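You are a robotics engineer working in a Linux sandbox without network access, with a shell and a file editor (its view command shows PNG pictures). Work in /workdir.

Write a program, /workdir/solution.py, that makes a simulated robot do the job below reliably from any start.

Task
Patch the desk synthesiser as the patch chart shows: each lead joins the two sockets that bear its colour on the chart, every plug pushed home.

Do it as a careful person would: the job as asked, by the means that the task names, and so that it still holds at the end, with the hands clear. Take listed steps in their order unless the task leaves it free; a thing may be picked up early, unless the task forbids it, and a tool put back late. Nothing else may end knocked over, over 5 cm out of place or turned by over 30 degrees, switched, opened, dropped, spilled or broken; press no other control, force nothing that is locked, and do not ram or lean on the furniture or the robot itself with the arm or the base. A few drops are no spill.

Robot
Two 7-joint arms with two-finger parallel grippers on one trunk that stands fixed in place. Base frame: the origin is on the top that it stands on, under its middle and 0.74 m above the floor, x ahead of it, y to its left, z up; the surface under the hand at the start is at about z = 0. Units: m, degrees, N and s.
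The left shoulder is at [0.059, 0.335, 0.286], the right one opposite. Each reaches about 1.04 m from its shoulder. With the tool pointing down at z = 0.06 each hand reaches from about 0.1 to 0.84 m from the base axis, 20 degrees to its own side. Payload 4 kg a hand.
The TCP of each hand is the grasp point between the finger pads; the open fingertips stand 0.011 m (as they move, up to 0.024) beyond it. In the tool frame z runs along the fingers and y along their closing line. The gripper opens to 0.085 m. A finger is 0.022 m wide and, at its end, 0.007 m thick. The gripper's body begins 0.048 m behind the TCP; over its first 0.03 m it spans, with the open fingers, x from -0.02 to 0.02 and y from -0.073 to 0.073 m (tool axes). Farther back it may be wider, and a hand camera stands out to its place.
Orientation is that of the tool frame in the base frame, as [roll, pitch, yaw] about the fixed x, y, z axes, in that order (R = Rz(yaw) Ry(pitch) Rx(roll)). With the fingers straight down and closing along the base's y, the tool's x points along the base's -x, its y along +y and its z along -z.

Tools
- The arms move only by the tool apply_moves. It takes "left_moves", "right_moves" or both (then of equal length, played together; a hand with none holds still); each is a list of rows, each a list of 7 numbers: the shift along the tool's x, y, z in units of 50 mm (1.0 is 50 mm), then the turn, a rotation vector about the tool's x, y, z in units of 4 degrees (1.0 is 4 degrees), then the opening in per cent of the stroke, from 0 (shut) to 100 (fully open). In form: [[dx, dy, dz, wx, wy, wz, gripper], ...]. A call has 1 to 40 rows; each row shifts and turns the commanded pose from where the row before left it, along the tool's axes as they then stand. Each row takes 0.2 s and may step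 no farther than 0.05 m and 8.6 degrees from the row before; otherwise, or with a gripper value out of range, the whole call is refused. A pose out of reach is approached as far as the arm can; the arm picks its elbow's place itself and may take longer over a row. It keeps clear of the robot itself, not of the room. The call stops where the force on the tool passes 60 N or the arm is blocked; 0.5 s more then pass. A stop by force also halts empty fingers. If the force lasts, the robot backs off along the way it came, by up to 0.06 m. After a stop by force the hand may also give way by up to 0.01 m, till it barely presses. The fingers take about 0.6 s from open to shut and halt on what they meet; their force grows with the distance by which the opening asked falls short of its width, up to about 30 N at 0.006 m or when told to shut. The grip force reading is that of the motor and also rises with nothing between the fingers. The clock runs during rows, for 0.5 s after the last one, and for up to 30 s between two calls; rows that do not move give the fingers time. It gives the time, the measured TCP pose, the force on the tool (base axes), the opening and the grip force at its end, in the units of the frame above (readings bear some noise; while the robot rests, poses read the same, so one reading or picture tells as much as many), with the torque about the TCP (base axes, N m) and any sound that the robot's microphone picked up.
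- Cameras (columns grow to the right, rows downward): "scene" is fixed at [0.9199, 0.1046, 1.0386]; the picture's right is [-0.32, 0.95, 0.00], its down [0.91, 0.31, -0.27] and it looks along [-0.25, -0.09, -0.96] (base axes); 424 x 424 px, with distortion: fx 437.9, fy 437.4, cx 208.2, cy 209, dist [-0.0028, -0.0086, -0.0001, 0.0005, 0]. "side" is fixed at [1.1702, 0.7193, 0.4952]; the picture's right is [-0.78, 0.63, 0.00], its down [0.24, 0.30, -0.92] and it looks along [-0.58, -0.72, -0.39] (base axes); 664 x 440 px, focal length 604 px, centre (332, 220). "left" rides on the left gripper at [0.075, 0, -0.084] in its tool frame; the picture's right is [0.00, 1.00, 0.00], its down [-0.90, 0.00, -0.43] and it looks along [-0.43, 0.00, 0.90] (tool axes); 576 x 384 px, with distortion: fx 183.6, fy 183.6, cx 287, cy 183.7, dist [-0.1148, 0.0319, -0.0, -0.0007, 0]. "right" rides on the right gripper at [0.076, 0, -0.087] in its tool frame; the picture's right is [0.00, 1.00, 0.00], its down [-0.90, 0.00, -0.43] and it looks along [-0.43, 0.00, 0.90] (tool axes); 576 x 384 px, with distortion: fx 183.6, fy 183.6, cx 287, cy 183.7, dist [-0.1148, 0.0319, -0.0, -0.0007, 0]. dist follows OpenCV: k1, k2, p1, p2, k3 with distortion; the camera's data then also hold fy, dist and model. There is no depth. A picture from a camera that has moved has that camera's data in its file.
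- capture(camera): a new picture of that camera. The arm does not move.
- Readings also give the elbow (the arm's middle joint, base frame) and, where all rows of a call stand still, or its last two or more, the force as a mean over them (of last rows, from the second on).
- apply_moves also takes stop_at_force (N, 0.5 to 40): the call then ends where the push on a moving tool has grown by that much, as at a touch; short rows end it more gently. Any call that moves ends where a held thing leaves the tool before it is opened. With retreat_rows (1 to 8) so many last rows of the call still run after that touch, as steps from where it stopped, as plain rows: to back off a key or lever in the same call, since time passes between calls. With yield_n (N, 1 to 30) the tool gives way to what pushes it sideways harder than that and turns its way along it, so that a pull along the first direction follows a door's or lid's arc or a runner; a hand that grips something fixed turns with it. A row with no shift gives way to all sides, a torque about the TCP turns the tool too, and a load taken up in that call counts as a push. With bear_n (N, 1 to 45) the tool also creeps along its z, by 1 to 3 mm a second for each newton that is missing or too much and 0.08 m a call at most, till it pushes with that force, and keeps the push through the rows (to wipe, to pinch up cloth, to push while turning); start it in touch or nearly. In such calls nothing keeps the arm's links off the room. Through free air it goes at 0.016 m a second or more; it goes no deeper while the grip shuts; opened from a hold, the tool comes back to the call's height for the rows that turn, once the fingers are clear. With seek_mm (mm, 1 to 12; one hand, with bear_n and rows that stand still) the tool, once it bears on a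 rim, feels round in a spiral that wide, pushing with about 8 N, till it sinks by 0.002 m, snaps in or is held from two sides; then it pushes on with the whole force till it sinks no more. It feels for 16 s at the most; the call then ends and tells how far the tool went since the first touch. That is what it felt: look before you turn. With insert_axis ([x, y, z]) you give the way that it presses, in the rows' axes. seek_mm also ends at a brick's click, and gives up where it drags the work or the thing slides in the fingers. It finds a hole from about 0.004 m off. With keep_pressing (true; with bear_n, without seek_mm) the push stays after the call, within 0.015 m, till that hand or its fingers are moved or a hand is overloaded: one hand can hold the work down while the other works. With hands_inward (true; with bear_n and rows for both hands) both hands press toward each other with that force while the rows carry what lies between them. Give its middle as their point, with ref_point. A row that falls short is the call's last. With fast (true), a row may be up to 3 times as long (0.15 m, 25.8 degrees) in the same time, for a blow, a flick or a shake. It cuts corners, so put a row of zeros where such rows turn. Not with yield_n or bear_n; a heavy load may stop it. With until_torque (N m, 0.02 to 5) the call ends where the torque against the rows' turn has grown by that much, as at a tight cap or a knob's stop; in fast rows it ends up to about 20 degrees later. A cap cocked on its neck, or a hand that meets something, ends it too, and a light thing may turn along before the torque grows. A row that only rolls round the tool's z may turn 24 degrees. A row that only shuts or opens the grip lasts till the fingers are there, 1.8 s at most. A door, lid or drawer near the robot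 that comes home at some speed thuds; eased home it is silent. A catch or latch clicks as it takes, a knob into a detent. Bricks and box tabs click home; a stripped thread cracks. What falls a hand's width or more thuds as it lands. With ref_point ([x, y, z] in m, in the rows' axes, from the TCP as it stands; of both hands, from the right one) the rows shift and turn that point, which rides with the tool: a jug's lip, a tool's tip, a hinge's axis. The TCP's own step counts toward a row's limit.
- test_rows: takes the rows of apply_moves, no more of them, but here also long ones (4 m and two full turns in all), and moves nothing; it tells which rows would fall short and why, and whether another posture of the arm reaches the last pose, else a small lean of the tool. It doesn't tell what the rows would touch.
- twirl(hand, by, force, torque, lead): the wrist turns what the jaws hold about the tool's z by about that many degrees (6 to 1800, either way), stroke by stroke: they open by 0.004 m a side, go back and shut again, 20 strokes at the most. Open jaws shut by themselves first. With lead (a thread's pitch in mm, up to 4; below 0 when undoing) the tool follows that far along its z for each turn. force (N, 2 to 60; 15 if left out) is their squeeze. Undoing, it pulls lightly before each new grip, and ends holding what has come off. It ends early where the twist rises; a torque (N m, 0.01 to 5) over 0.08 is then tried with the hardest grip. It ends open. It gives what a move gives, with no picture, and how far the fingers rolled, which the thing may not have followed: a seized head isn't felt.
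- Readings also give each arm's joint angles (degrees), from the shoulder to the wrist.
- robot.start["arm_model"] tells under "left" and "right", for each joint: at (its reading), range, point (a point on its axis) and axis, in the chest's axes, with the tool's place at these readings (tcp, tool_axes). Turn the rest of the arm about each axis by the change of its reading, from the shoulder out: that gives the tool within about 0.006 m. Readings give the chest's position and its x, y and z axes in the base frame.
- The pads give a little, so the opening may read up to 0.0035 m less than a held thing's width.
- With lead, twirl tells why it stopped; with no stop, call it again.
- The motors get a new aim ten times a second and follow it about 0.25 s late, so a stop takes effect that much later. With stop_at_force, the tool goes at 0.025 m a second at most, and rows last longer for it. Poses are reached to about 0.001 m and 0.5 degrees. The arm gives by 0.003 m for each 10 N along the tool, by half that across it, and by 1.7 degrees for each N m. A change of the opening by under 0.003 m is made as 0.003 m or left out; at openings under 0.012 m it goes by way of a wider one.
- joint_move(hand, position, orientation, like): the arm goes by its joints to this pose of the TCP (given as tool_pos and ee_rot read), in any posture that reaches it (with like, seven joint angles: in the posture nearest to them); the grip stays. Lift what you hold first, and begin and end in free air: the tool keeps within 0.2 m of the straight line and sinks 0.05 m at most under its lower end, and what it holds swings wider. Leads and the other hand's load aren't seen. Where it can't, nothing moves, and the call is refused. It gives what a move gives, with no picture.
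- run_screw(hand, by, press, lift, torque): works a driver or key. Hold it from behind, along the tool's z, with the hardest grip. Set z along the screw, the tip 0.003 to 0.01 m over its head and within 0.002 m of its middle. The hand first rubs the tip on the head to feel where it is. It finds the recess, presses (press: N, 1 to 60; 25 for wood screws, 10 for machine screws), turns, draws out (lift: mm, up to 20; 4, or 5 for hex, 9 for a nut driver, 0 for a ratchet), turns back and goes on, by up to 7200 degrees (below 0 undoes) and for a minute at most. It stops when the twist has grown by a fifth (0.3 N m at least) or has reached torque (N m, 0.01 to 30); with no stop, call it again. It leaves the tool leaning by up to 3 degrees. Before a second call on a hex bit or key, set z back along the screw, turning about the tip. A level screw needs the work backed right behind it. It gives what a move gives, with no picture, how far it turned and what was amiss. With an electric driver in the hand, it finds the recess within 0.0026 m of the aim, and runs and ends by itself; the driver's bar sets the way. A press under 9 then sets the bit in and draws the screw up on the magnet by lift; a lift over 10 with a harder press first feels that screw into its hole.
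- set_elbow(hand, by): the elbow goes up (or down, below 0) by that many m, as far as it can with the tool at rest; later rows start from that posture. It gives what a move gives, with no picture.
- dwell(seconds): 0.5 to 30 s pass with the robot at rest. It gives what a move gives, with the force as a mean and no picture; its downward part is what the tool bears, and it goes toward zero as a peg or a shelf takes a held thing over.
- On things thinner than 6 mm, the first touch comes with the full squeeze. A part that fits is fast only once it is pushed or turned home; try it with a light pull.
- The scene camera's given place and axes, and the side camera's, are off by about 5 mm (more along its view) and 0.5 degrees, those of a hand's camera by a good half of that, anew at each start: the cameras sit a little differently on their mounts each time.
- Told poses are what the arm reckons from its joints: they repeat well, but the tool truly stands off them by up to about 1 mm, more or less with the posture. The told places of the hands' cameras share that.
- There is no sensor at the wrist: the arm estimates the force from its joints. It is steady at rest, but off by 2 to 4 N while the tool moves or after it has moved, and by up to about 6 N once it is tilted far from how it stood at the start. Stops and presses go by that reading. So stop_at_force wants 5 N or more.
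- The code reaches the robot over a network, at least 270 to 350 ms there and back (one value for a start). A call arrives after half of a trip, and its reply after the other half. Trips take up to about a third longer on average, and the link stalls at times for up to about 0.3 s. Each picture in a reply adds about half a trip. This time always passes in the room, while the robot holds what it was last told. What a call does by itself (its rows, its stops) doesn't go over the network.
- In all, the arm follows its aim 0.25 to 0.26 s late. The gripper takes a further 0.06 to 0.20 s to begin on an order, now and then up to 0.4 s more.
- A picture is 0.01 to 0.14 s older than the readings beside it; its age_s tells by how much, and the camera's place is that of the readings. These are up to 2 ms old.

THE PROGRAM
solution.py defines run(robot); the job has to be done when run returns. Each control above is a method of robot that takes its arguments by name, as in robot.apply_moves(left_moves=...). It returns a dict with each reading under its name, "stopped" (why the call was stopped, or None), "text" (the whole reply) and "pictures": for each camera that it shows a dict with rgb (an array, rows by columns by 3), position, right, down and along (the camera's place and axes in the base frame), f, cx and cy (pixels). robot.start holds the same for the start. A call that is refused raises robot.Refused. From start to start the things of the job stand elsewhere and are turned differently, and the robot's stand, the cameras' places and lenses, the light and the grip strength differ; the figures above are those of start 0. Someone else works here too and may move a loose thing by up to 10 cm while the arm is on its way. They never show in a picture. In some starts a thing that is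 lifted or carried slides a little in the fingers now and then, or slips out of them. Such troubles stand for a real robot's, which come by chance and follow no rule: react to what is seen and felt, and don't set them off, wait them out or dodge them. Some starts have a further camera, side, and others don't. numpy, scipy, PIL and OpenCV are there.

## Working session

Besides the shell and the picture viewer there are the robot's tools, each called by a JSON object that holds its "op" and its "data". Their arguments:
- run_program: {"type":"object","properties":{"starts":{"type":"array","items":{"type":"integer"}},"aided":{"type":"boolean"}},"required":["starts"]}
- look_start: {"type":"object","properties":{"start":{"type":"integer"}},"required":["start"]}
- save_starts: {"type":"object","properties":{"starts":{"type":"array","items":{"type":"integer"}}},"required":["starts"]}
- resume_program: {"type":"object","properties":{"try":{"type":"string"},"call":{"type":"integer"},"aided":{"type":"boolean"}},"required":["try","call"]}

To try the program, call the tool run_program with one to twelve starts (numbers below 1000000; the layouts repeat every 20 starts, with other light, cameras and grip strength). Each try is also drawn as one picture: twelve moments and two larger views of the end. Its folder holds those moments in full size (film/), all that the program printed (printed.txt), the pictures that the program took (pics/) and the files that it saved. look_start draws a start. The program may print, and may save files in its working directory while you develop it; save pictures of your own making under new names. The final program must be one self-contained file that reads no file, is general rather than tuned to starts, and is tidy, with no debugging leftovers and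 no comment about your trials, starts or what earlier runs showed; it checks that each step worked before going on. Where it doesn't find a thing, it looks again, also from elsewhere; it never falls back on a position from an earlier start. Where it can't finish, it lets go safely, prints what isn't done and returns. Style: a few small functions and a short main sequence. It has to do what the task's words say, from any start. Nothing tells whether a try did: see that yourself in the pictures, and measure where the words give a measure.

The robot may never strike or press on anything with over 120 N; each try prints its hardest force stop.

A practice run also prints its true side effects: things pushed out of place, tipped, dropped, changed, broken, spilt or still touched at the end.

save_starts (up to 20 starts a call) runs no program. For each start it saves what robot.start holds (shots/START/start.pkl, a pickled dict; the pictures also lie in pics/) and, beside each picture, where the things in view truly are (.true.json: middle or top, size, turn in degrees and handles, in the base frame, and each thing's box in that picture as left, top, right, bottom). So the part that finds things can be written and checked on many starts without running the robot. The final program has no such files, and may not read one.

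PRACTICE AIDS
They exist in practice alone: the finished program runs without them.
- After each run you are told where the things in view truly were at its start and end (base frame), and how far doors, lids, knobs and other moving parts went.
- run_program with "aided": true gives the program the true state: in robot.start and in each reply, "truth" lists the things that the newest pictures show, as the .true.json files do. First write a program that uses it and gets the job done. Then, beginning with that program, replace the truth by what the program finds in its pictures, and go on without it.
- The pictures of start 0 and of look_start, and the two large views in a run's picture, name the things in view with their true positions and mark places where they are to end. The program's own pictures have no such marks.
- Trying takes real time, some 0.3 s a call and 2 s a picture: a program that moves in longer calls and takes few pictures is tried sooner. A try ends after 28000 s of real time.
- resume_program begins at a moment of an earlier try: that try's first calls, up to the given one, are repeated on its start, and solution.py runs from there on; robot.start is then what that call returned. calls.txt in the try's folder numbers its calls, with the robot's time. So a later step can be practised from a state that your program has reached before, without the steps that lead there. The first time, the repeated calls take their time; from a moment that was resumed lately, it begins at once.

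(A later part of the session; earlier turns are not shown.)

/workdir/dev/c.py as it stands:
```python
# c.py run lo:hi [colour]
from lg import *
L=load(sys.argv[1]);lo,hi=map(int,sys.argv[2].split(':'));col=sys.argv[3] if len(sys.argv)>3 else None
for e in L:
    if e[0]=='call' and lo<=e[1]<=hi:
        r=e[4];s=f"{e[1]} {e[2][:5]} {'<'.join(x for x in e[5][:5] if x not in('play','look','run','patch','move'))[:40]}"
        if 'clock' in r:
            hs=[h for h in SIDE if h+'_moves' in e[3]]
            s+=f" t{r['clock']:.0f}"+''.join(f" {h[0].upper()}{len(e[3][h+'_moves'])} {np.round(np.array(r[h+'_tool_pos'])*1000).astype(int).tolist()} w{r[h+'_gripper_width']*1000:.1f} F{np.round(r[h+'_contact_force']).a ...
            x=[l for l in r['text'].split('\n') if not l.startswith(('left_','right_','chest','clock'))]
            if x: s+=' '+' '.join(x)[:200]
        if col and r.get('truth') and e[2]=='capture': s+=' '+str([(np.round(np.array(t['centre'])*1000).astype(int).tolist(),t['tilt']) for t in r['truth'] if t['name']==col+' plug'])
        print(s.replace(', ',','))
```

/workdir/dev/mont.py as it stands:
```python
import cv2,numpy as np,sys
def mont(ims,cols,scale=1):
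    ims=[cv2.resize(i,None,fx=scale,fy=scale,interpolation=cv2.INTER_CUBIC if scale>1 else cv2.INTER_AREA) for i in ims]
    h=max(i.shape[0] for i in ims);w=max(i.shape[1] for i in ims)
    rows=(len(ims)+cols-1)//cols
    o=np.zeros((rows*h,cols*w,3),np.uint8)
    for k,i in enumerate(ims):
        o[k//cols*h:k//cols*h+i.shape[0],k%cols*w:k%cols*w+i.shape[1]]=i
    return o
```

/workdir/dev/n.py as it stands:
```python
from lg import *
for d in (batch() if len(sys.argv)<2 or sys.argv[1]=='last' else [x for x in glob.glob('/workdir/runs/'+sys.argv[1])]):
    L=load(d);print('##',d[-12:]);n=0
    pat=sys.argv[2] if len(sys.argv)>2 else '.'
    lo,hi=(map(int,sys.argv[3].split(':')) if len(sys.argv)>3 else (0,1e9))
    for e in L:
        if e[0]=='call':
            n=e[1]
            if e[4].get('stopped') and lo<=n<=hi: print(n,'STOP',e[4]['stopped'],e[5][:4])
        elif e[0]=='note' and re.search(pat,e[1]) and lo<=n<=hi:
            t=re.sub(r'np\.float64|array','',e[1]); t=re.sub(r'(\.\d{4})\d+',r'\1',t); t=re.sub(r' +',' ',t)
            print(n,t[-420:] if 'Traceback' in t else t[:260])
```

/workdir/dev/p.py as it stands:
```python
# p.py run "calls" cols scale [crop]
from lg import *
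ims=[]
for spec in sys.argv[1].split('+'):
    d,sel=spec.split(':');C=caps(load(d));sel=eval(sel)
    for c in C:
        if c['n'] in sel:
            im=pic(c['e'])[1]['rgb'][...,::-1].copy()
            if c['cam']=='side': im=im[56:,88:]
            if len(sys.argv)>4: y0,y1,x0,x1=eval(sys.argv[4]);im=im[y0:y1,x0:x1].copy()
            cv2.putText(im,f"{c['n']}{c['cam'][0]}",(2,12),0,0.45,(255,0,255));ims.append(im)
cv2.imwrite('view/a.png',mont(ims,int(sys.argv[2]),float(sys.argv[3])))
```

{"op": "run_program", "data": {"starts": [0,3,4]}}

```text
start 0: the program ran to its end; ended at 216 s after 111 calls; force stops 0; side effects: patch purple a is still touched; patch purple b is still touched; picture: runs/014_start0/film.png
truly, at the start (base frame, m): red patch lead middle [0.371, -0.239, 0.002]; red plug middle [0.427, -0.167, 0.005], turned 165.0 degrees; red plug middle [0.386, -0.149, 0.005], turned 158.0 degrees; yellow patch lead middle [0.6, 0.36, 0.002]; yellow plug middle [0.668, 0.299, 0.005], turned -137.0 degrees; yellow plug middle [0.632, 0.274, 0.005], turned -142.0 degrees; blue patch lead middle [0.531, -0.249, 0.002]; blue plug middle [0.543, -0.158, 0.005], turned 1.0 degrees; blue plug middle [0.499, -0.164, 0.005], turned -170.0 degrees; green patch lead middle [0.473, 0.385, 0.002]; green plug middle [0.462, 0.295, 0.005], turned 162.0 degrees; green plug middle [0.42, 0.311, 0.005], turned -126.0 degrees; orange patch lead middle [0.681, -0.242, 0.002]; orange plug middle [0.694, -0.151, 0.005], turned -171.0 degrees; orange plug middle [0.651, -0.156, 0.005], turned -173.0 degrees; purple patch lead middle [0.537, 0.352, 0.002]
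truly, at the end (base frame, m): red patch lead middle [0.371, -0.239, 0.002]; red plug middle [0.427, -0.167, 0.005], turned 165.0 degrees; red plug middle [0.386, -0.149, 0.005], turned 158.0 degrees; yellow patch lead middle [0.6, 0.36, 0.002]; yellow plug middle [0.668, 0.299, 0.005], turned -137.0 degrees; yellow plug middle [0.632, 0.274, 0.005], turned -142.0 degrees; blue patch lead middle [0.531, -0.249, 0.002]; blue plug middle [0.543, -0.158, 0.005], turned 1.0 degrees; blue plug middle [0.499, -0.164, 0.005], turned -170.0 degrees; green patch lead middle [0.473, 0.385, 0.002]; green plug middle [0.462, 0.295, 0.005], turned 162.0 degrees; green plug middle [0.42, 0.311, 0.005], turned -126.0 degrees; orange patch lead middle [0.681, -0.242, 0.002]; orange plug middle [0.694, -0.151, 0.005], turned -171.0 degrees; orange plug middle [0.651, -0.156, 0.005], turned -173.0 degrees; purple patch lead middle [0.587, 0.089, 0.138]
uble("the plug does not snap in")
<run_path>.Trouble: the plug does not snap in

start 3: the program ran to its end; ended at 120 s after 64 calls; force stops 0; side effects: patch purple b is still touched; picture: runs/014_start3/film.png
truly, at the start (base frame, m): red patch lead middle [0.488, -0.327, 0.002]; red plug middle [0.491, -0.236, 0.005], turned -160.0 degrees; red plug middle [0.448, -0.245, 0.005], turned -167.0 degrees; yellow patch lead middle [0.637, 0.313, 0.002]; yellow plug middle [0.675, 0.23, 0.005], turned -161.0 degrees; yellow plug middle [0.632, 0.222, 0.005], turned -166.0 degrees; blue patch lead middle [0.588, -0.272, 0.002]; blue plug middle [0.578, -0.182, 0.005], turned 15.0 degrees; blue plug middle [0.537, -0.197, 0.005], turned -156.0 degrees; green patch lead middle [0.46, 0.298, 0.002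]; green plug middle [0.461, 0.207, 0.005], turned 169.0 degrees; green plug middle [0.418, 0.216, 0.005], turned -97.0 degrees; orange patch lead middle [0.672, -0.316, 0.002]; orange plug middle [0.68, -0.225, 0.005], turned -168.0 degrees; orange plug middle [0.637, -0.232, 0.005], turned -170.0 degrees; purple patch lead middle [0.556, 0.35, 0.002]
truly, at the end (base frame, m): red patch lead middle [0.488, -0.327, 0.002]; red plug middle [0.491, -0.236, 0.005], turned -160.0 degrees; red plug middle [0.448, -0.245, 0.005], turned -167.0 degrees; yellow patch lead middle [0.637, 0.313, 0.002]; yellow plug middle [0.675, 0.23, 0.005], turned -161.0 degrees; yellow plug middle [0.632, 0.222, 0.005], turned -166.0 degrees; blue patch lead middle [0.588, -0.272, 0.002]; blue plug middle [0.578, -0.182, 0.005], turned 15.0 degrees; blue plug middle [0.537, -0.197, 0.005], turned -156.0 degrees; green patch lead middle [0.46, 0.298, 0.002]; green plug middle [0.461, 0.207, 0.005], turned 169.0 degrees; green plug middle [0.418, 0.216, 0.005], turned -97.0 degrees; orange patch lead middle [0.672, -0.316, 0.002]; orange plug middle [0.68, -0.225, 0.005], turned -168.0 degrees; orange plug middle [0.637, -0.232, 0.005], turned -170.0 degrees; purple patch lead middle [0.559, 0.213, 0.231]
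the dangling plug was missed")
<run_path>.Trouble: the dangling plug was missed

start 4: the program ran to its end; ended at 84 s after 48 calls; force stops 0; side effects: none; picture: runs/014_start4/film.png
truly, at the start (base frame, m): red patch lead middle [0.455, -0.296, 0.002]; red plug middle [0.484, -0.209, 0.005], turned -176.0 degrees; red plug middle [0.44, -0.206, 0.005], turned 177.0 degrees; yellow patch lead middle [0.634, 0.328, 0.002]; yellow plug middle [0.677, 0.247, 0.005], turned -158.0 degrees; yellow plug middle [0.634, 0.237, 0.005], turned -162.0 degrees; blue patch lead middle [0.525, -0.314, 0.002]; blue plug middle [0.577, -0.24, 0.005], turned -26.0 degrees; blue plug middle [0.536, -0.224, 0.005], turned 163.0 degrees; green patch lead middle [0.418, 0.296, 0.002]; green plug middle [0.459, 0.214, 0.005], turned -165.0 degrees; green plug middle [0.416, 0.204, 0.005], turned -71.0 degrees; orange patch lead middle [0.717, -0.281, 0.002]; orange plug middle [0.687, -0.195, 0.005], turned 17.0 degrees; orange plug middle [0.65, -0.219, 0.005], turned -146.0 degrees; purple patch lead middle [0.521, 0.331, 0.002]
truly, at the end (base frame, m): red patch lead middle [0.455, -0.296, 0.002]; red plug middle [0.484, -0.209, 0.005], turned -176.0 degrees; red plug middle [0.44, -0.206, 0.005], turned 177.0 degrees; yellow patch lead middle [0.634, 0.328, 0.002]; yellow plug middle [0.677, 0.247, 0.005], turned -158.0 degrees; yellow plug middle [0.634, 0.237, 0.005], turned -162.0 degrees; blue patch lead middle [0.525, -0.314, 0.002]; blue plug middle [0.577, -0.24, 0.005], turned -26.0 degrees; blue plug middle [0.536, -0.224, 0.005], turned 163.0 degrees; green patch lead middle [0.418, 0.296, 0.002]; green plug middle [0.459,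 0.214, 0.005], turned -165.0 degrees; green plug middle [0.416, 0.204, 0.005], turned -71.0 degrees; orange patch lead middle [0.717, -0.281, 0.002]; orange plug middle [0.687, -0.195, 0.005], turned 17.0 degrees; orange plug middle [0.65, -0.219, 0.005], turned -146.0 degrees; purple patch lead middle [0.521, 0.331, 0.002]
hand): the held thing left the tool; the commanded pose is now the measured one
```

```bash
cd /workdir; python3 dev/n.py last '.' | cut -c1-260
```

```text
## s/014_start0
18 mount left [-0.003, -0.0016, -0.0109, -0.0044, -0.0089, -0.002] [0.5918, 0.0589, -0.0001, -0.0362]
35 mount right [-0.0017, 0.0015, -0.0049, -0.0067, -0.0005, 0.0034] [0.5912, 0.0579, 0.0005, -0.0352]
37 chart [0.3504, 0.124, 0.0, -0.0248] ('purple', 'red', 'orange', 'green', 'blue', 'yellow')
37 ===== purple 70.1
41 best purple 0.0 2
44 pinch purple left [0.5833, 0.2744, 0.0057] [0.2801, -0.9541, 0.1057] [16, 17] 0 0.0
48 plan left 0.1564 [-0.06, 0.22, 0.08] [0.5896, 0.2325, 0.3867] 210.0
56 dangling 0.833 [0.003, -0.021, 0.012]
56 take right [0.5405, 0.2595, 0.0941] [-0.1265, -0.1806, -0.9754] [13, 11]
58 take right [0.54, 0.2588, 0.0951] [-0.043, -0.0565, -0.9975] [14, 11, 13]
60 take right [0.5403, 0.2585, 0.0951] [0.0678, -0.0215, -0.9975] [14, 12, 16, 17]
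63 plan right 0.1564 [-0.06, -0.22, 0.08] [0.576, -0.1172, 0.333] 150.0
75 dangling 0.6726 [0.054, -0.021, -0.042]
75 take left [0.5835, -0.1824, 0.0386] [-0.4477, -0.1202, -0.8861] [13, 21]
77 take left [0.5787, -0.1808, 0.0405] [-0.1959, -0.1841, -0.9632] [7, 21, 9]
79 take left [0.5784, -0.1809, 0.0405] [-0.2375, -0.1837, -0.9539] [5, 19, 8, 0]
84 formation right 0.0161 [3]
87 hold right 9 [12, 9] [-11.6, 0.0, 45.2, 40.2] [-9.8, -0.2, 49.4, 49.4] [-0.1, -0.1, 0.2]
87 formation left 0.0214 [4]
90 hold left 15 [7, 0] [-12.4, -0.0, 44.6, 39.9] [-11.2, 1.2, 44.6, 40.3] [-0.8, -1.3, 0.8]
90 formation left 0.0431 [8]
93 hold left 15 [6] [-11.2, 1.2, 44.6, 40.3] [-11.2, 0.8, 44.6, 40.3] [-1.1, -0.8, 1.0]
95 hold left 14 [6] [-11.2, 0.8, 44.6, 40.3] [-11.2, 0.5, 44.6, 40.4] [-0.8, -0.7, 0.9]
99 probe 0.0 0.0 [0.3, -0.4, -5.9] 3.9 [0.0, -1.0, -1.0] [1.0, 0.0, -1.0]
100 push 6.2 [-0.0, -0.0, 0.0] False
101 push 10.2 [-1.0, 0.0, 0.0] False
102 push 12.0 [-0.0, 0.0, 0.0] False
103 push 12.4 [-2.0, 0.0, 6.0] False
104 push 12.3 [-2.0, 1.0, 11.0] False
105 push 12.3 [-4.0, 1.0, 17.0] False
106 push 12.2 [-3.0, 1.0, 21.0] False
107 push 12.3 [-2.0, 0.0, 25.0] False
108 push 12.7 [-3.0, -0.0, 30.0] False
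109 push 13.5 [-1.0, -1.0, 32.0] False
110 push 14.6 [1.0, -1.0, 33.0] False
111 line 1088, in run
 try: _run(_Spy(robot))
 ~~~~^^^^^^^^^^^^^
 File "solution.py", line 1053, in run
 patch(rig,desk,colour)
 ~~~~~^^^^^^^^^^^^^^^^^
 File "solution.py", line 1032, in patch
 plug_in(rig, desk, hand, colour, sockets[hand])
 ~~~~~~~^^^^^^^^^^^^^^^^^^^^^^^^^^^^^^^^^^^^^^^^
 File "solution.py", line 1020, in plug_in
 raise Trouble("the plug does not snap in")
<run_path>.Trouble: the plug does not snap in

111 real 280 cpu 10
## s/014_start3
18 mount left [0.0009, 0.002, -0.0001, 0.0002, -0.0038, -0.0015] [0.6104, 0.0131, 0.0009, 0.0053]
35 mount right [-0.0015, -0.0024, -0.0058, -0.0106, 0.0055, -0.0003] [0.6076, 0.014, -0.0008, 0.0203]
37 chart [0.3904, 0.0445, 0.0, 0.0229] ('purple', 'red', 'orange', 'green', 'blue', 'yellow')
37 ===== purple 70.6
41 best purple 0.0 2
44 pinch purple left [0.5303, 0.2636, 0.0093] [-0.0455, -0.999, -0.0046] [23, 13] 0 0.0
48 plan left 0.1564 [-0.06, 0.22, 0.08] [0.5997, 0.1854, 0.3792] 210.0
56 dangling 0.6997 [0.021, 0.0, 0.0]
56 take right [0.565, 0.2325, 0.085] [0.0113, -0.0334, -0.9994] [15, 14]
58 take right [0.5657, 0.232, 0.0821] [0.0123, -0.0799, -0.9967] [13, 14, 15]
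60 take right [0.5664, 0.2323, 0.0828] [0.0503, -0.0595, -0.997] [13, 16, 13, 11]
64 None)), colour)
 ~~~~~~~~~^^^^^^^^^^^^^^^^^^^^^^^^^^^^^^^^^^^^^^^^^^^^^^^^^^^^^^^^^^^^^^^^^^^^^^^^^^^^^^^^^^^^^^^^^^^^^^^
 File "solution.py", line 887, in hand_over
 take_dangling(rig, desk, taker, colour, spot, toward)
 ~~~~~~~~~~~~~^^^^^^^^^^^^^^^^^^^^^^^^^^^^^^^^^^^^^^^^
 File "solution.py", line 850, in take_dangling
 raise Trouble("the dangling plug was missed")
<run_path>.Trouble: the dangling plug was missed

64 real 110 cpu 6
## s/014_start4
18 mount left [-0.0032, 0.0004, -0.0, -0.0026, -0.0001, -0.0032] [0.578, 0.0195, 0.0007, 0.0615]
35 mount right [0.0008, -0.0012, 0.0025, -0.0063, -0.0017, 0.0013] [0.578, 0.0195, -0.0003, 0.0616]
37 chart [0.3586, 0.0181, 0.0, 0.0839] ('purple', 'red', 'orange', 'green', 'blue', 'yellow')
37 ===== purple 68.4
41 best purple 0.0 2
44 pinch purple left [0.5317, 0.2413, 0.0117] [0.3601, -0.9328, -0.0168] [18, 14] 0 0.0
48 STOP stopped in row 3 (left hand): the held thing left the tool; the commanded pose is now the measured one ['play', 'move', 'pinch', 'pick_up']
48 ^^^^^^^^^^^^^^^^^^^^^^^^^^^
 File "solution.py", line 721, in pinch
 rig.move({hand: (position + 0.04 * UP, axes)}, 0.08)
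 ~~~~~~~~^^^^^^^^^^^^^^^^^^^^^^^^^^^^^^^^^^^^^^^^^^^^
 File "solution.py", line 500, in move
 raise Trouble(f"a move was stopped: {self.last['stopped']}")
<run_path>.Trouble: a move was stopped: stopped in row 3 (left hand): the held thing left the tool; the commanded pose is now the measured one

48 real 63 cpu 4
```

View /workdir/runs/014_start0/film.png

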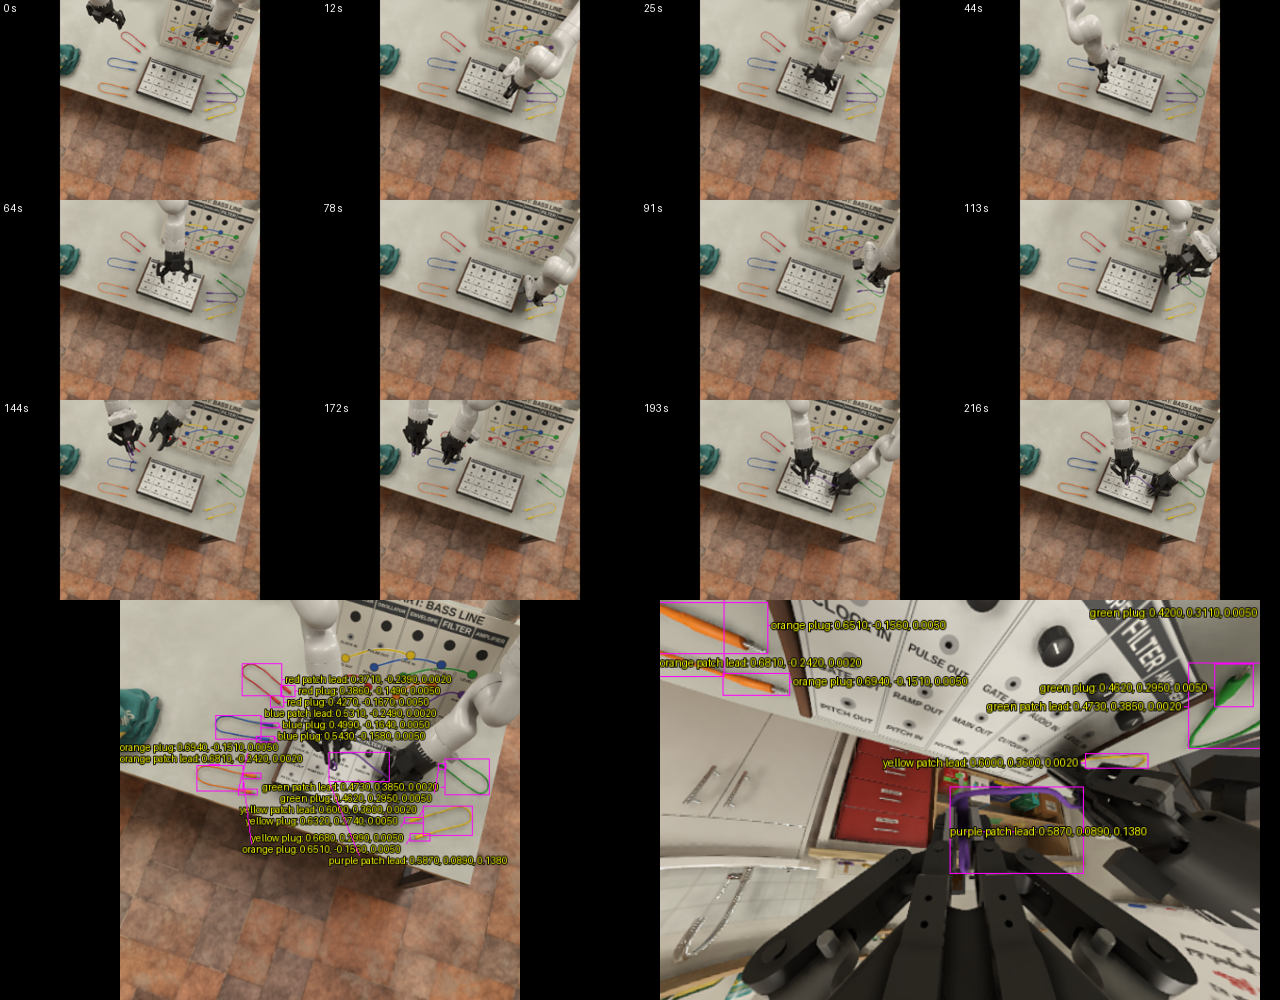

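```bash
cd /workdir; python3 dev/p.py "014_start0:range(52,112)" 4 0.62; cp view/a.png view/b.png; python3 dev/p.py "014_start3:range(40,70)+014_start4:range(40,50)" 4 0.62
```

```text
(no output)
```

View /workdir/view/b.png

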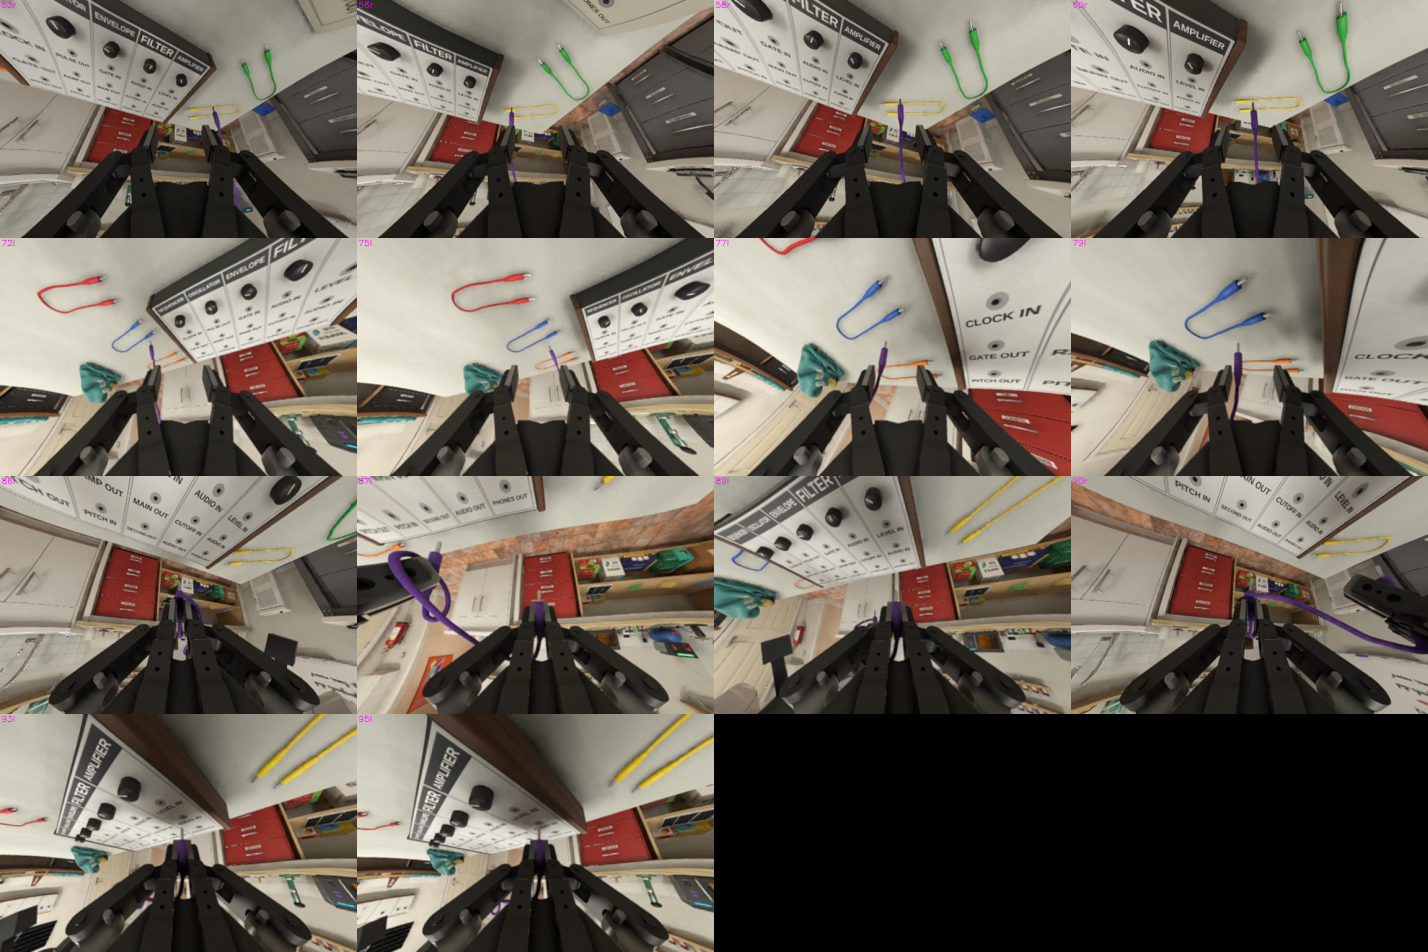

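View /workdir/view/a.png

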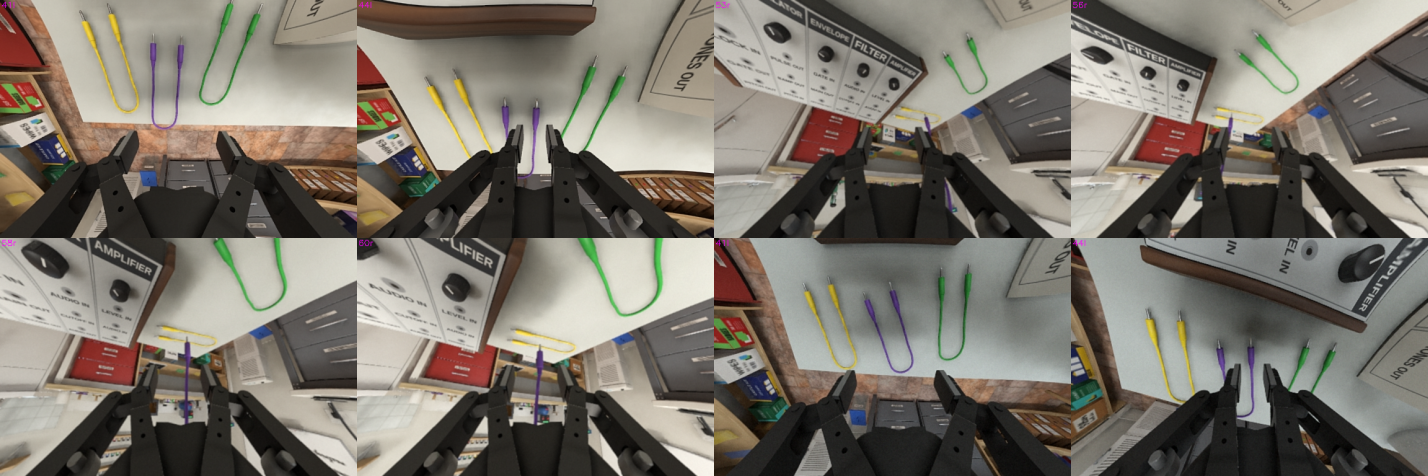

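```bash
cd /workdir; sed -i "s/x=\[l for l in r\['text'\].split('\\\\n') if not l.startswith(('left_','right_','chest','clock'))\]/x=[l for l in r['text'].split('\\\\n') if not l.startswith(('left_','right_','chest','clock')) and 'joints allow' not in l]/" dev/c.py; python3 dev/c.py 014_start3 58:66 | cut -c1-220; python3 dev/c.py 014_start4 44:50 | cut -c1-220; for f in dev/t[1-9].py; do echo "== $f $(wc -l < $f)"; done; ls -la runs | head -20
```

```text
58 captu take_dangling<hand_over<take_both
59 apply take_dangling<hand_over<take_both t113 R4 [547,218,119] w51.2 F[-1,-4,-2]
60 captu take_dangling<hand_over<take_both
61 apply take_dangling<hand_over<take_both t115 R4 [556,227,103] w51.2 F[0,-5,0]
62 apply grip<take_dangling<hand_over<take_both t117 R1 [556,227,103] w0.0 F[0,-5,0]
63 apply grip<take_dangling<hand_over<take_both t119 R1 [556,227,103] w51.6 F[0,-5,0]
64 apply take_dangling<hand_over<take_both t120 R4 [508,204,164] w51.6 F[-1,-5,0]
44 captu pinch<pick_up<take_both
45 apply pinch<pick_up<take_both t79 L4 [531,243,44] w25.6 F[0,1,2]
46 apply pinch<pick_up<take_both t81 L5 [531,244,31] w25.6 F[0,1,0]
47 apply grip<pinch<pick_up<take_both t82 L1 [532,243,34] w0.0 F[-1,0,6]
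48 apply pinch<pick_up<take_both t84 L4 [531,243,58] w0.0 F[0,0,1] stopped in row 3 (left hand): the held thing left the tool; the commanded pose is now the measured one
== dev/t1.py 20
== dev/t2.py 19
== dev/t3.py 33
== dev/t4.py 31
== dev/t5.py 9
== dev/t6.py 11
== dev/t7.py 10
== dev/t8.py 17
== dev/t9.py 18
total 140
drwxr-xr-x 35 agent agent 4096 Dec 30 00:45 .
drwxr-xr-x  9 agent agent 4096 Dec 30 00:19 ..
drwxr-xr-x  4 agent agent 4096 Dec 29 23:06 002_start0
drwxr-xr-x  4 agent agent 4096 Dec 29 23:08 003_start0
drwxr-xr-x  4 agent agent 4096 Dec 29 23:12 004_start0
drwxr-xr-x  4 agent agent 4096 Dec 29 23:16 005_start0
drwxr-xr-x  4 agent agent 4096 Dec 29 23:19 006_start0
drwxr-xr-x  4 agent agent 4096 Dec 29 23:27 007_start0
drwxr-xr-x  4 agent agent 4096 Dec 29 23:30 008_start0
drwxr-xr-x  4 agent agent 4096 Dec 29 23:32 009_start0
drwxr-xr-x  4 agent agent 4096 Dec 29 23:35 010_start10
drwxr-xr-x  4 agent agent 4096 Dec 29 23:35 010_start11
drwxr-xr-x  4 agent agent 4096 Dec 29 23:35 010_start2
drwxr-xr-x  4 agent agent 4096 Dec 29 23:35 010_start3
drwxr-xr-x  4 agent agent 4096 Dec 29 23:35 010_start4
drwxr-xr-x  4 agent agent 4096 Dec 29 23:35 010_start5
drwxr-xr-x  4 agent agent 4096 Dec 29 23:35 010_start7
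drwxr-xr-x  4 agent agent 4096 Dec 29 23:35 010_start9
drwxr-xr-x  4 agent agent 4096 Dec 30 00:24 011_start0
```

```bash
cd /workdir; for r in 002 003 004 005 006 007 008 009; do echo "== $r"; wc -l runs/${r}_start0/calls.txt; head -c 700 runs/${r}_start0/printed.txt; echo; done
```

```text
== 002
20 runs/002_start0/calls.txt
[{'name': 'red patch lead', 'centre': [0.371, -0.239, 0.002], 'corners': [[0.417, -0.188, 0.005], [0.377, -0.17, 0.005], [0.339, -0.279, 0.002], [0.369, -0.292, 0.002]], 'top_z': 0.005}, {'name': 'red plug', 'centre': [0.427, -0.167, 0.005], 'size': [0.01, 0.01, 0.05], 'yaw': 165.0, 'tilt': 90, 'foot_top_z': [0.0, 0.01]}, {'name': 'red plug', 'centre': [0.386, -0.149, 0.005], 'size': [0.01, 0.01, 0.05], 'yaw': 158.0, 'tilt': 90, 'foot_top_z': [0.0, 0.01]}, {'name': 'yellow patch lead', 'centre': [0.6, 0.36, 0.002], 'corners': [[0.655, 0.318, 0.005], [0.583, 0.413, 0.002], [0.558, 0.392, 0.002], [0.619, 0.293, 0.005]], 'top_z': 0.005}, {'name': 'yellow plug', 'centre': [0.668, 0.299, 0.005], 
== 003
27 runs/003_start0/calls.txt
move left 12 err [-0.7  0.5  0.4] 0.1 F [-0.1, 0.1, -0.6] w 0.0852 q [-41.3, 25.5, -46.4, 79.4, 18.2, 82.7, 175.5] None clock 3.1 real 2.1 []
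move right 12 err [-0.5  0.9 -0.9] 0.17 F [0.5, 1.1, 1.1] w 0.0852 q [-7.2, 36.6, -37.8, 83.7, 23.3, 67.8, 56.0] None clock 3.1 real 2.1 []
move right 6 err [ 0.9 -0.4  0.5] 0.27 F [-0.5, 1.0, 2.0] w 0.0292 q [-38.2, 68.8, -56.6, 96.8, 10.7, 35.7, 87.3] None clock 5.1 real 1.3 []
cap 0 right  0.9 ['stopped', 'text', 'taken', 'truth', 'pictures']
move right 4 err [-0.4  0.3 -0.1] 0.31 F [-0.4, 0.1, 3.8] w 0.0292 q [-37.4, 71.5, -54.6, 97.2, 12.1, 32.6, 88.1] None clock 7.7 real 1.3 []
cap 1 right  0.7 
grip right 0 0.0096 29.7 [-0.4, 0.0, 4.0]
cap 2 rig
== 004
11 runs/004_start0/calls.txt
move left 13 err [-0.5 -0.2 -0.6] 0.14 F [-0.5, -0.2, 0.0] w 0.0852 q [-2.9, 32.2, -39.1, 51.7, 20.0, 101.6, 152.5] None clock 3.3 real 2.0 []
move right 13 err [-0.1 -0.1  0.2] 0.25 F [0.4, 2.2, 2.0] w 0.0104 q [-25.9, 50.1, -54.5, 77.9, -5.9, 56.3, 80.5] None clock 3.3 real 2.0 []
move right 13 err [-0.1  1.5  0.3] 0.44 F [-0.4, 3.5, 1.5] w 0.0104 q [-30.5, 115.0, -98.5, 80.3, 29.4, 42.9, 175.5] None clock 6.7 real 2.0 []
move left 5 err [-12.7  40.4  16.8] 5.33 F [0.4, 0.4, 1.0] w 0.0852 q [25.3, 52.4, -1.9, 17.0, 0.5, 118.0, 169.0] None clock 9.9 real 2.1 []
cap 0 left  0.8 ['stopped', 'text', 'taken', 'pictures']
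cap 1 scene  0.6 
move left 3 err [-27.1  56.3  50.1] 4.58 F [0.0, 0.4, -0
== 005
42 runs/005_start0/calls.txt
move left 12 err [-0.9  0.2  0.4] 0.1 F [-0.2, 0.1, -0.5] w 0.0852 q [-28.9, 22.4, -39.0, 81.2, 13.9, 81.2, 169.9] None clock 3.1 real 1.9 []
move right 12 err [-0.3  0.8 -0.7] 0.14 F [0.6, 1.4, 0.9] w 0.0852 q [-7.1, 36.6, -37.7, 83.7, 23.1, 67.7, 56.0] None clock 3.1 real 1.9 []
move right 7 err [ 0.6 -0.9  0.7] 0.35 F [0.7, 2.5, 2.4] w 0.0252 q [-41.3, 77.7, -60.5, 88.8, 9.6, 47.3, 97.9] None clock 5.5 real 1.4 []
move right 4 err [ 0.2  0.5 -0.6] 0.28 F [-2.0, 1.4, 2.0] w 0.0252 q [-40.6, 81.1, -59.0, 87.7, 10.7, 46.3, 99.4] None clock 7.5 real 1.4 []
grip right 0 0.0096 29.7 [-1.9, 1.3, 1.9]
cap 0 right  0.9 ['stopped', 'text', 'taken', 'truth', 'pictures']
tip in hand [ 0.009556   -0.0
== 006
52 runs/006_start0/calls.txt
0 [  1.   -0.5 -14.3] [0.8, -1.4, 15.0] None ([0.59, 0.004, 0.063], 2, 21.0) ['heard: snap']
1 [  1.1  -0.4 -14.3] [-1.3, -2.7, 19.7] None ([0.59, 0.004, 0.063], 2, 22.0) []
2 [  1.3  -0.3 -14.6] [-3.1, -3.6, 23.7] None ([0.59, 0.004, 0.063], 2, 22.0) []
3 [  1.5  -0.1 -14.7] [-1.6, -4.9, 24.1] None ([0.59, 0.004, 0.063], 2, 23.0) []
4 [  1.1  -0.4 -14.6] [0.8, -2.1, 5.8] stopped in row 5 (right hand): the force on the tool passed its limit at 60 N (the readings are from after the stop); the commanded pose is now the measured one ([0.589, 0.004, 0.063], 0, 26.0) ['stops so far: 1, the hardest at 60 N', 'stopped in row 5 (right hand): the force on the tool passed its limit at 60 N (the readin
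== 007
58 runs/007_start0/calls.txt
at [ 0.5 -0.   2.9] [1.6, 1.5, 3.1] ([0.59, 0.005, 0.08], 0, 21.0) 28.2 []
touch [ 0.1 -0.9 -7.5] [0.7, -1.7, 7.0] ([0.59, 0.004, 0.069], 1, 21.0) 30.6 []
push [  2.2  -0.6 -14.7] [3.2, -1.4, 2.3] ([0.59, 0.004, 0.066], 2, 32.0) 35.0 ["stopped in row 17 (right hand): the force on the tool changed by as much as was asked; the commanded pose now lies on the row's line, as far along as the tool got"]
 up [  0.9  -0.9 -14. ] [6.7, 0.8, -6.1] ([0.589, 0.004, 0.067], 1, 32.0) 37.0 []
 up [-0.2  0.4  0.8] [0.8, 1.9, 2.8] ([0.587, 0.005, 0.082], 1, 32.0) 39.0 []
 up [ 0.4  0.6 16.6] [1.6, 0.8, 2.2] ([0.588, 0.005, 0.098], 1, 32.0) 41.0 []
at [ 0.9 -0.2  3. ] [2.8, 0.2, 3.1] ([0.589, 0.004, 0.084], 1
== 008
54 runs/008_start0/calls.txt
at [-0.1 -0.   2.8] [0.8, 1.1, 3.0] 0.0096 ([0.589, 0.005, 0.08], 0, 21.0) 28.2 []
touch [ 0.7  0.4 -1.2] [1.7, 0.3, 3.0] 0.0096 ([0.59, 0.005, 0.076], 2, 21.0) 30.6 ['stopped in row 8 (right hand): the force on the tool changed by as much as was asked; the commanded pose now l']
grip [ 0.6  0.3 -1. ] [2.1, -0.2, 2.1] 0.0212 ([0.594, 0.003, 0.075], 11, 31.0) 32.0 []
at [0.3 0.4 8.5] [0.9, -0.1, 3.0] 0.0212 ([0.594, 0.003, 0.075], 11, 31.0) 35.3 []
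grip [0.3 0.4 8.6] [1.0, -0.2, 3.3] 0.0 ([0.594, 0.006, 0.074], 14, 28.0) 36.7 []
cap 0 right  1.0 ['stopped', 'text', 'taken', 'truth', 'pictures']
cap 1 left  0.9 
push [-0. -0.  5.] [2.3, 0.5, 2.3] 0.0 ([0.617, 0.01, 0.057], 90, -59.0) 39.4 []
p
== 009
20 runs/009_start0/calls.txt
at [0.1 2.1 1.9] [-0.1, 1.1, 2.3] 0.0096 ([0.59, 0.006, 0.079], 0, 21.0) 28.2 []
seek [ 1.7  0.5 -9.3] [1.4, 0.4, 2.6] 0.0096 ([0.59, 0.004, 0.068], 2, 23.0) 34.2 ['the right tool went since the first touch: [-0.0002, -0.0024, -0.0097]', 'stopped in row 2 (right hand): it sank and bears again, or is held from two sides; the commanded pose is now t']
up [ 1.1 -0.  10.1] [1.6, -0.4, 1.5] 0.0096 ([0.59, 0.004, 0.088], 1, 23.0) 36.2 []
at [-2.4  0.1  2.5] [2.6, 1.7, 2.2] 0.0096 ([0.586, 0.004, 0.08], 1, 23.0) 39.5 []
seek [-0.5  0.7 -4.5] [2.8, -0.7, 8.6] 0.0092 ([0.587, 0.004, 0.075], 21, 35.0) 56.9 ['the right tool went since the first touch: [0.001, 0.0008, -0.004]']
up [-2.8 -0.2  9.5] [2.3,
```

```bash
cd /workdir; cut -c1-170 runs/005_start0/printed.txt | head -40; cat dev/t5.py dev/t6.py | cut -c1-220 | head -30; cat dev/ins.py | cut -c1-200 | head -30
```

```text
move left 12 err [-0.9  0.2  0.4] 0.1 F [-0.2, 0.1, -0.5] w 0.0852 q [-28.9, 22.4, -39.0, 81.2, 13.9, 81.2, 169.9] None clock 3.1 real 1.9 []
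move right 12 err [-0.3  0.8 -0.7] 0.14 F [0.6, 1.4, 0.9] w 0.0852 q [-7.1, 36.6, -37.7, 83.7, 23.1, 67.7, 56.0] None clock 3.1 real 1.9 []
move right 7 err [ 0.6 -0.9  0.7] 0.35 F [0.7, 2.5, 2.4] w 0.0252 q [-41.3, 77.7, -60.5, 88.8, 9.6, 47.3, 97.9] None clock 5.5 real 1.4 []
move right 4 err [ 0.2  0.5 -0.6] 0.28 F [-2.0, 1.4, 2.0] w 0.0252 q [-40.6, 81.1, -59.0, 87.7, 10.7, 46.3, 99.4] None clock 7.5 real 1.4 []
grip right 0 0.0096 29.7 [-1.9, 1.3, 1.9]
cap 0 right  0.9 ['stopped', 'text', 'taken', 'truth', 'pictures']
tip in hand [ 0.009556   -0.00015946  0.04419358]
move right 13 err [-0.7  0.9 -0. ] 0.47 F [0.5, 1.4, 1.9] w 0.0096 q [-43.4, 58.0, -71.1, 82.5, -0.5, 64.8, 86.2] None clock 12.8 real 5.4 []
[([0.542, -0.157, 0.255], 90, 0.0), ([0.508, -0.183, 0.022], 28, 43.0)]
move right 16 err [ 0.1  0.4 -0.1] 0.21 F [1.4, 0.7, 2.2] w 0.0096 q [-18.2, 34.3, -66.1, 100.7, 65.9, 42.8, 123.4] None clock 16.9 real 6.9 []
move right 8 err [ 0.8 -0.  -0.6] 0.22 F [1.5, 0.2, 2.6] w 0.0096 q [2.4, 43.0, -49.3, 108.9, 94.1, 38.0, 87.3] None clock 19.3 real 4.1 []
move right 14 err [-0.5 -0.9  0.9] 0.26 F [2.3, 1.7, 3.6] w 0.0096 q [7.9, 48.8, -46.5, 107.8, 102.6, 40.2, 78.0] None clock 23.5 real 7.1 []
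move left 14 err [0.3 0.  0.5] 0.26 F [0.6, -0.2, 0.3] w 0.0852 q [-7.0, 30.6, -27.6, 117.5, 54.1, 1.1, 148.0] None clock 23.5 real 7.1 []
cap 1 right  0.8 
cap 2 left  1.0 
cap 3 side  0.8 
[([0.589, 0.004, 0.086], 0, 21.0), ([0.65, -0.109, 0.022], 32, 74.0)]
0 [-0.2 -0.5  2.2] [1.6, 1.2, 3.8] None [([0.589, 0.004, 0.079], 0, 21.0), ([0.65, -0.109, 0.022], 32, 71.0)] []
1 [-0.2 -0.6  1.4] [1.1, 1.5, 1.5] None [([0.589, 0.004, 0.078], 0, 21.0), ([0.65, -0.109, 0.022], 32, 71.0)] []
2 [-0.2 -0.7  0.3] [1.4, 0.4, 2.4] None [([0.589, 0.004, 0.077], 0, 21.0), ([0.65, -0.109, 0.022], 32, 70.0)] []
3 [-0.2 -0.6 -0.6] [1.3, 0.4, 4.4] None [([0.589, 0.004, 0.076], 0, 21.0), ([0.65, -0.109, 0.022], 32, 70.0)] []
4 [-0.2 -0.6 -0.4] [1.4, 0.5, 4.4] None [([0.589, 0.004, 0.076], 0, 21.0), ([0.65, -0.109, 0.022], 32, 70.0)] []
5 [-0.1 -1.  -2. ] [0.6, -0.2, 3.9] None [([0.589, 0.004, 0.075], 0, 21.0), ([0.65, -0.109, 0.022], 32, 69.0)] []
6 [ 0.  -0.9 -2.8] [0.6, -0.5, 5.4] None [([0.589, 0.004, 0.074], 0, 21.0), ([0.65, -0.109, 0.022], 32, 69.0)] []
7 [-0.2 -0.9 -3.3] [0.9, -0.5, 6.5] None [([0.589, 0.004, 0.074], 0, 21.0), ([0.65, -0.109, 0.022], 32, 69.0)] []
8 [-0.1 -0.9 -4.2] [0.8, -1.4, 7.9] None [([0.589, 0.004, 0.073], 0, 21.0), ([0.65, -0.109, 0.022], 32, 69.0)] []
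9 [-0.3 -0.9 -4.6] [0.9, -1.5, 8.4] None [([0.589, 0.004, 0.072], 0, 21.0), ([0.65, -0.109, 0.022], 32, 69.0)] []
10 [-0.3 -0.9 -6.6] [1.7, -0.5, 5.5] None [([0.589, 0.004, 0.07], 0, 21.0), ([0.65, -0.109, 0.022], 32, 69.0)] []
11 [-0.1 -1.1 -7.3] [1.4, 0.1, 6.1] None [([0.589, 0.004, 0.07], 0, 21.0), ([0.65, -0.109, 0.022], 32, 68.0)] []
12 [-0.1 -1.1 -7.5] [1.0, -0.2, 6.8] None [([0.589, 0.004, 0.07], 0, 21.0), ([0.65, -0.109, 0.022], 32, 68.0)] []
13 [-0.1 -1.  -7.8] [0.7, -0.6, 8.2] None [([0.589, 0.004, 0.069], 0, 21.0), ([0.65, -0.109, 0.022], 32, 68.0)] []
14 [-0.1 -0.9 -7.9] [0.4, -0.8, 8.7] None [([0.589, 0.004, 0.069], 0, 21.0), ([0.65, -0.109, 0.022], 32, 68.0)] []
15 [-0.1 -0.9 -8.3] [0.4, -0.7, 10.0] None [([0.589, 0.004, 0.069], 0, 21.0), ([0.65, -0.109, 0.022], 32, 68.0)] []
16 [-0.1 -0.9 -8.8] [0.2, -0.1, 11.9] None [([0.589, 0.004, 0.068], 0, 21.0), ([0.65, -0.109, 0.022], 32, 68.0)] []
17 [ 0.  -0.8 -9. ] [0.1, -0.4, 12.2] None [([0.589, 0.004, 0.068], 0, 21.0), ([0.65, -0.109, 0.022], 32, 68.0)] []
18 [ 0.3 -0.6 -9.5] [-0.7, -0.8, 13.2] None [([0.589, 0.004, 0.068], 1, 21.0), ([0.65, -0.109, 0.022], 32, 67.0)] []
19 [ 0.6 -0.4 -9.9] [-1.7, -1.4, 14.0] None [([0.59, 0.004, 0.067], 2, 21.0), ([0.65, -0.109, 0.022], 32, 66.0)] []
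20 [ 0.6 -0.4 -9.9] [-1.1, -1.0, 14.2] None [([0.59, 0.004, 0.067], 2, 21.0), ([0.65, -0.109, 0.022], 32, 66.0)] []
21 [  0.9  -0.2 -10. ] [-1.5, -1.5, 15.5] None [([0.59, 0.004, 0.067], 2, 21.0), ([0.65, -0.109, 0.022], 32, 66.0)] []
cap 4 right  0.8 
import sys,pickle,time;sys.path.insert(0,'dev')
from mont import *
exec(open('src/a_head.py').read()+open('src/b_survey.py').read())
for i in range(20):
    s=pickle.load(open(f'shots/{i}/start.pkl','rb'));o=[]
    for c in('scene','side'):
        v=View(c,s['pictures'][c]);t=time.time();a,S=find_thing(v,SYNTH_PATTERN);b,C=find_thing(v,CHART_PATTERN);p=read_chart(v,C)
        o.append(f"{c} {a:.2f} {S[:2].round(3)} {np.degrees(S[3]):.0f} | {b:.2f} {from_base(S,C[:3])[:2].round(3)} {np.degrees(C[3]-S[3]):.0f} {p and len(p)}")
    print(i,*o,round(time.time()-t,1))
import sys,pickle,time,glob;sys.path.insert(0,'dev')
exec(''.join(open(f).read() for f in sorted(glob.glob('src/[a-e]*.py'))))
from kin import Kin
s=pickle.load(open('shots/0/start.pkl','rb'))
class R: start=s
rig=Rig(R)
for h in SIDE:
    print(h,arm_strain(h,rig.shoulder[h],rig.pose(h))[0],arm_strain(h,rig.shoulder[h],rig.pose(h))[1][7],s[h+'_elbow'])
for h in SIDE:
  for p in ([0.55,0.06,0.08],[0.62,0.24,0.08],[0.48,-0.1,0.08],[0.6,0.3,0.1],[0.55,-0.25,0.1],[0.45,-0.09,0.08],[0.55,0.3,0.33],[0.55,-0.25,0.33]):
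    print(h,p,[round(float(arm_strain(h,rig.shoulder[h],(np.array(p),leaning(np.radians(180-SIDE[h]*a),np.radians(40))))[0]),1) for a in range(-30,91,10)])
def run(robot):
    b=B(robot)
    s=np.array([0.5893,0.0040,0.0515]);tip=np.array([ 0.009556,-0.00015946,0.04419358])
    p,R=b.pose('right'); ax=[float(x) for x in R.T@-UP]; g=[0]
    def rep(tag):
        p,Rn=b.pose('right'); print(tag,((p+Rn@tip-s)*1000).round(1),b.last['right_contact_force'],b.last['right_gripper_width'],plugs(b,'blue')[0],b.last['clock'],[l[:110] for l in b.last['text'].spl
    def rows(v,n): return [[*map(float,R.T@np.array(v)/n/0.05),0,0,0,g[0]]]*n
    def do(tag,r,**k): b.last=robot.apply_moves(right_moves=r,**k);rep(tag)
    def goto(off):
        for k in range(2):
            p,Rn=b.pose('right'); b.last=robot.apply_moves(right_moves=rows(s+off-(p+Rn@tip),2)+rows([0,0,0],2))
        rep('at')
    def grip(v): g[0]=v; do('grip',rows([0,0,0],1))
    Z=[0,0,0]
```

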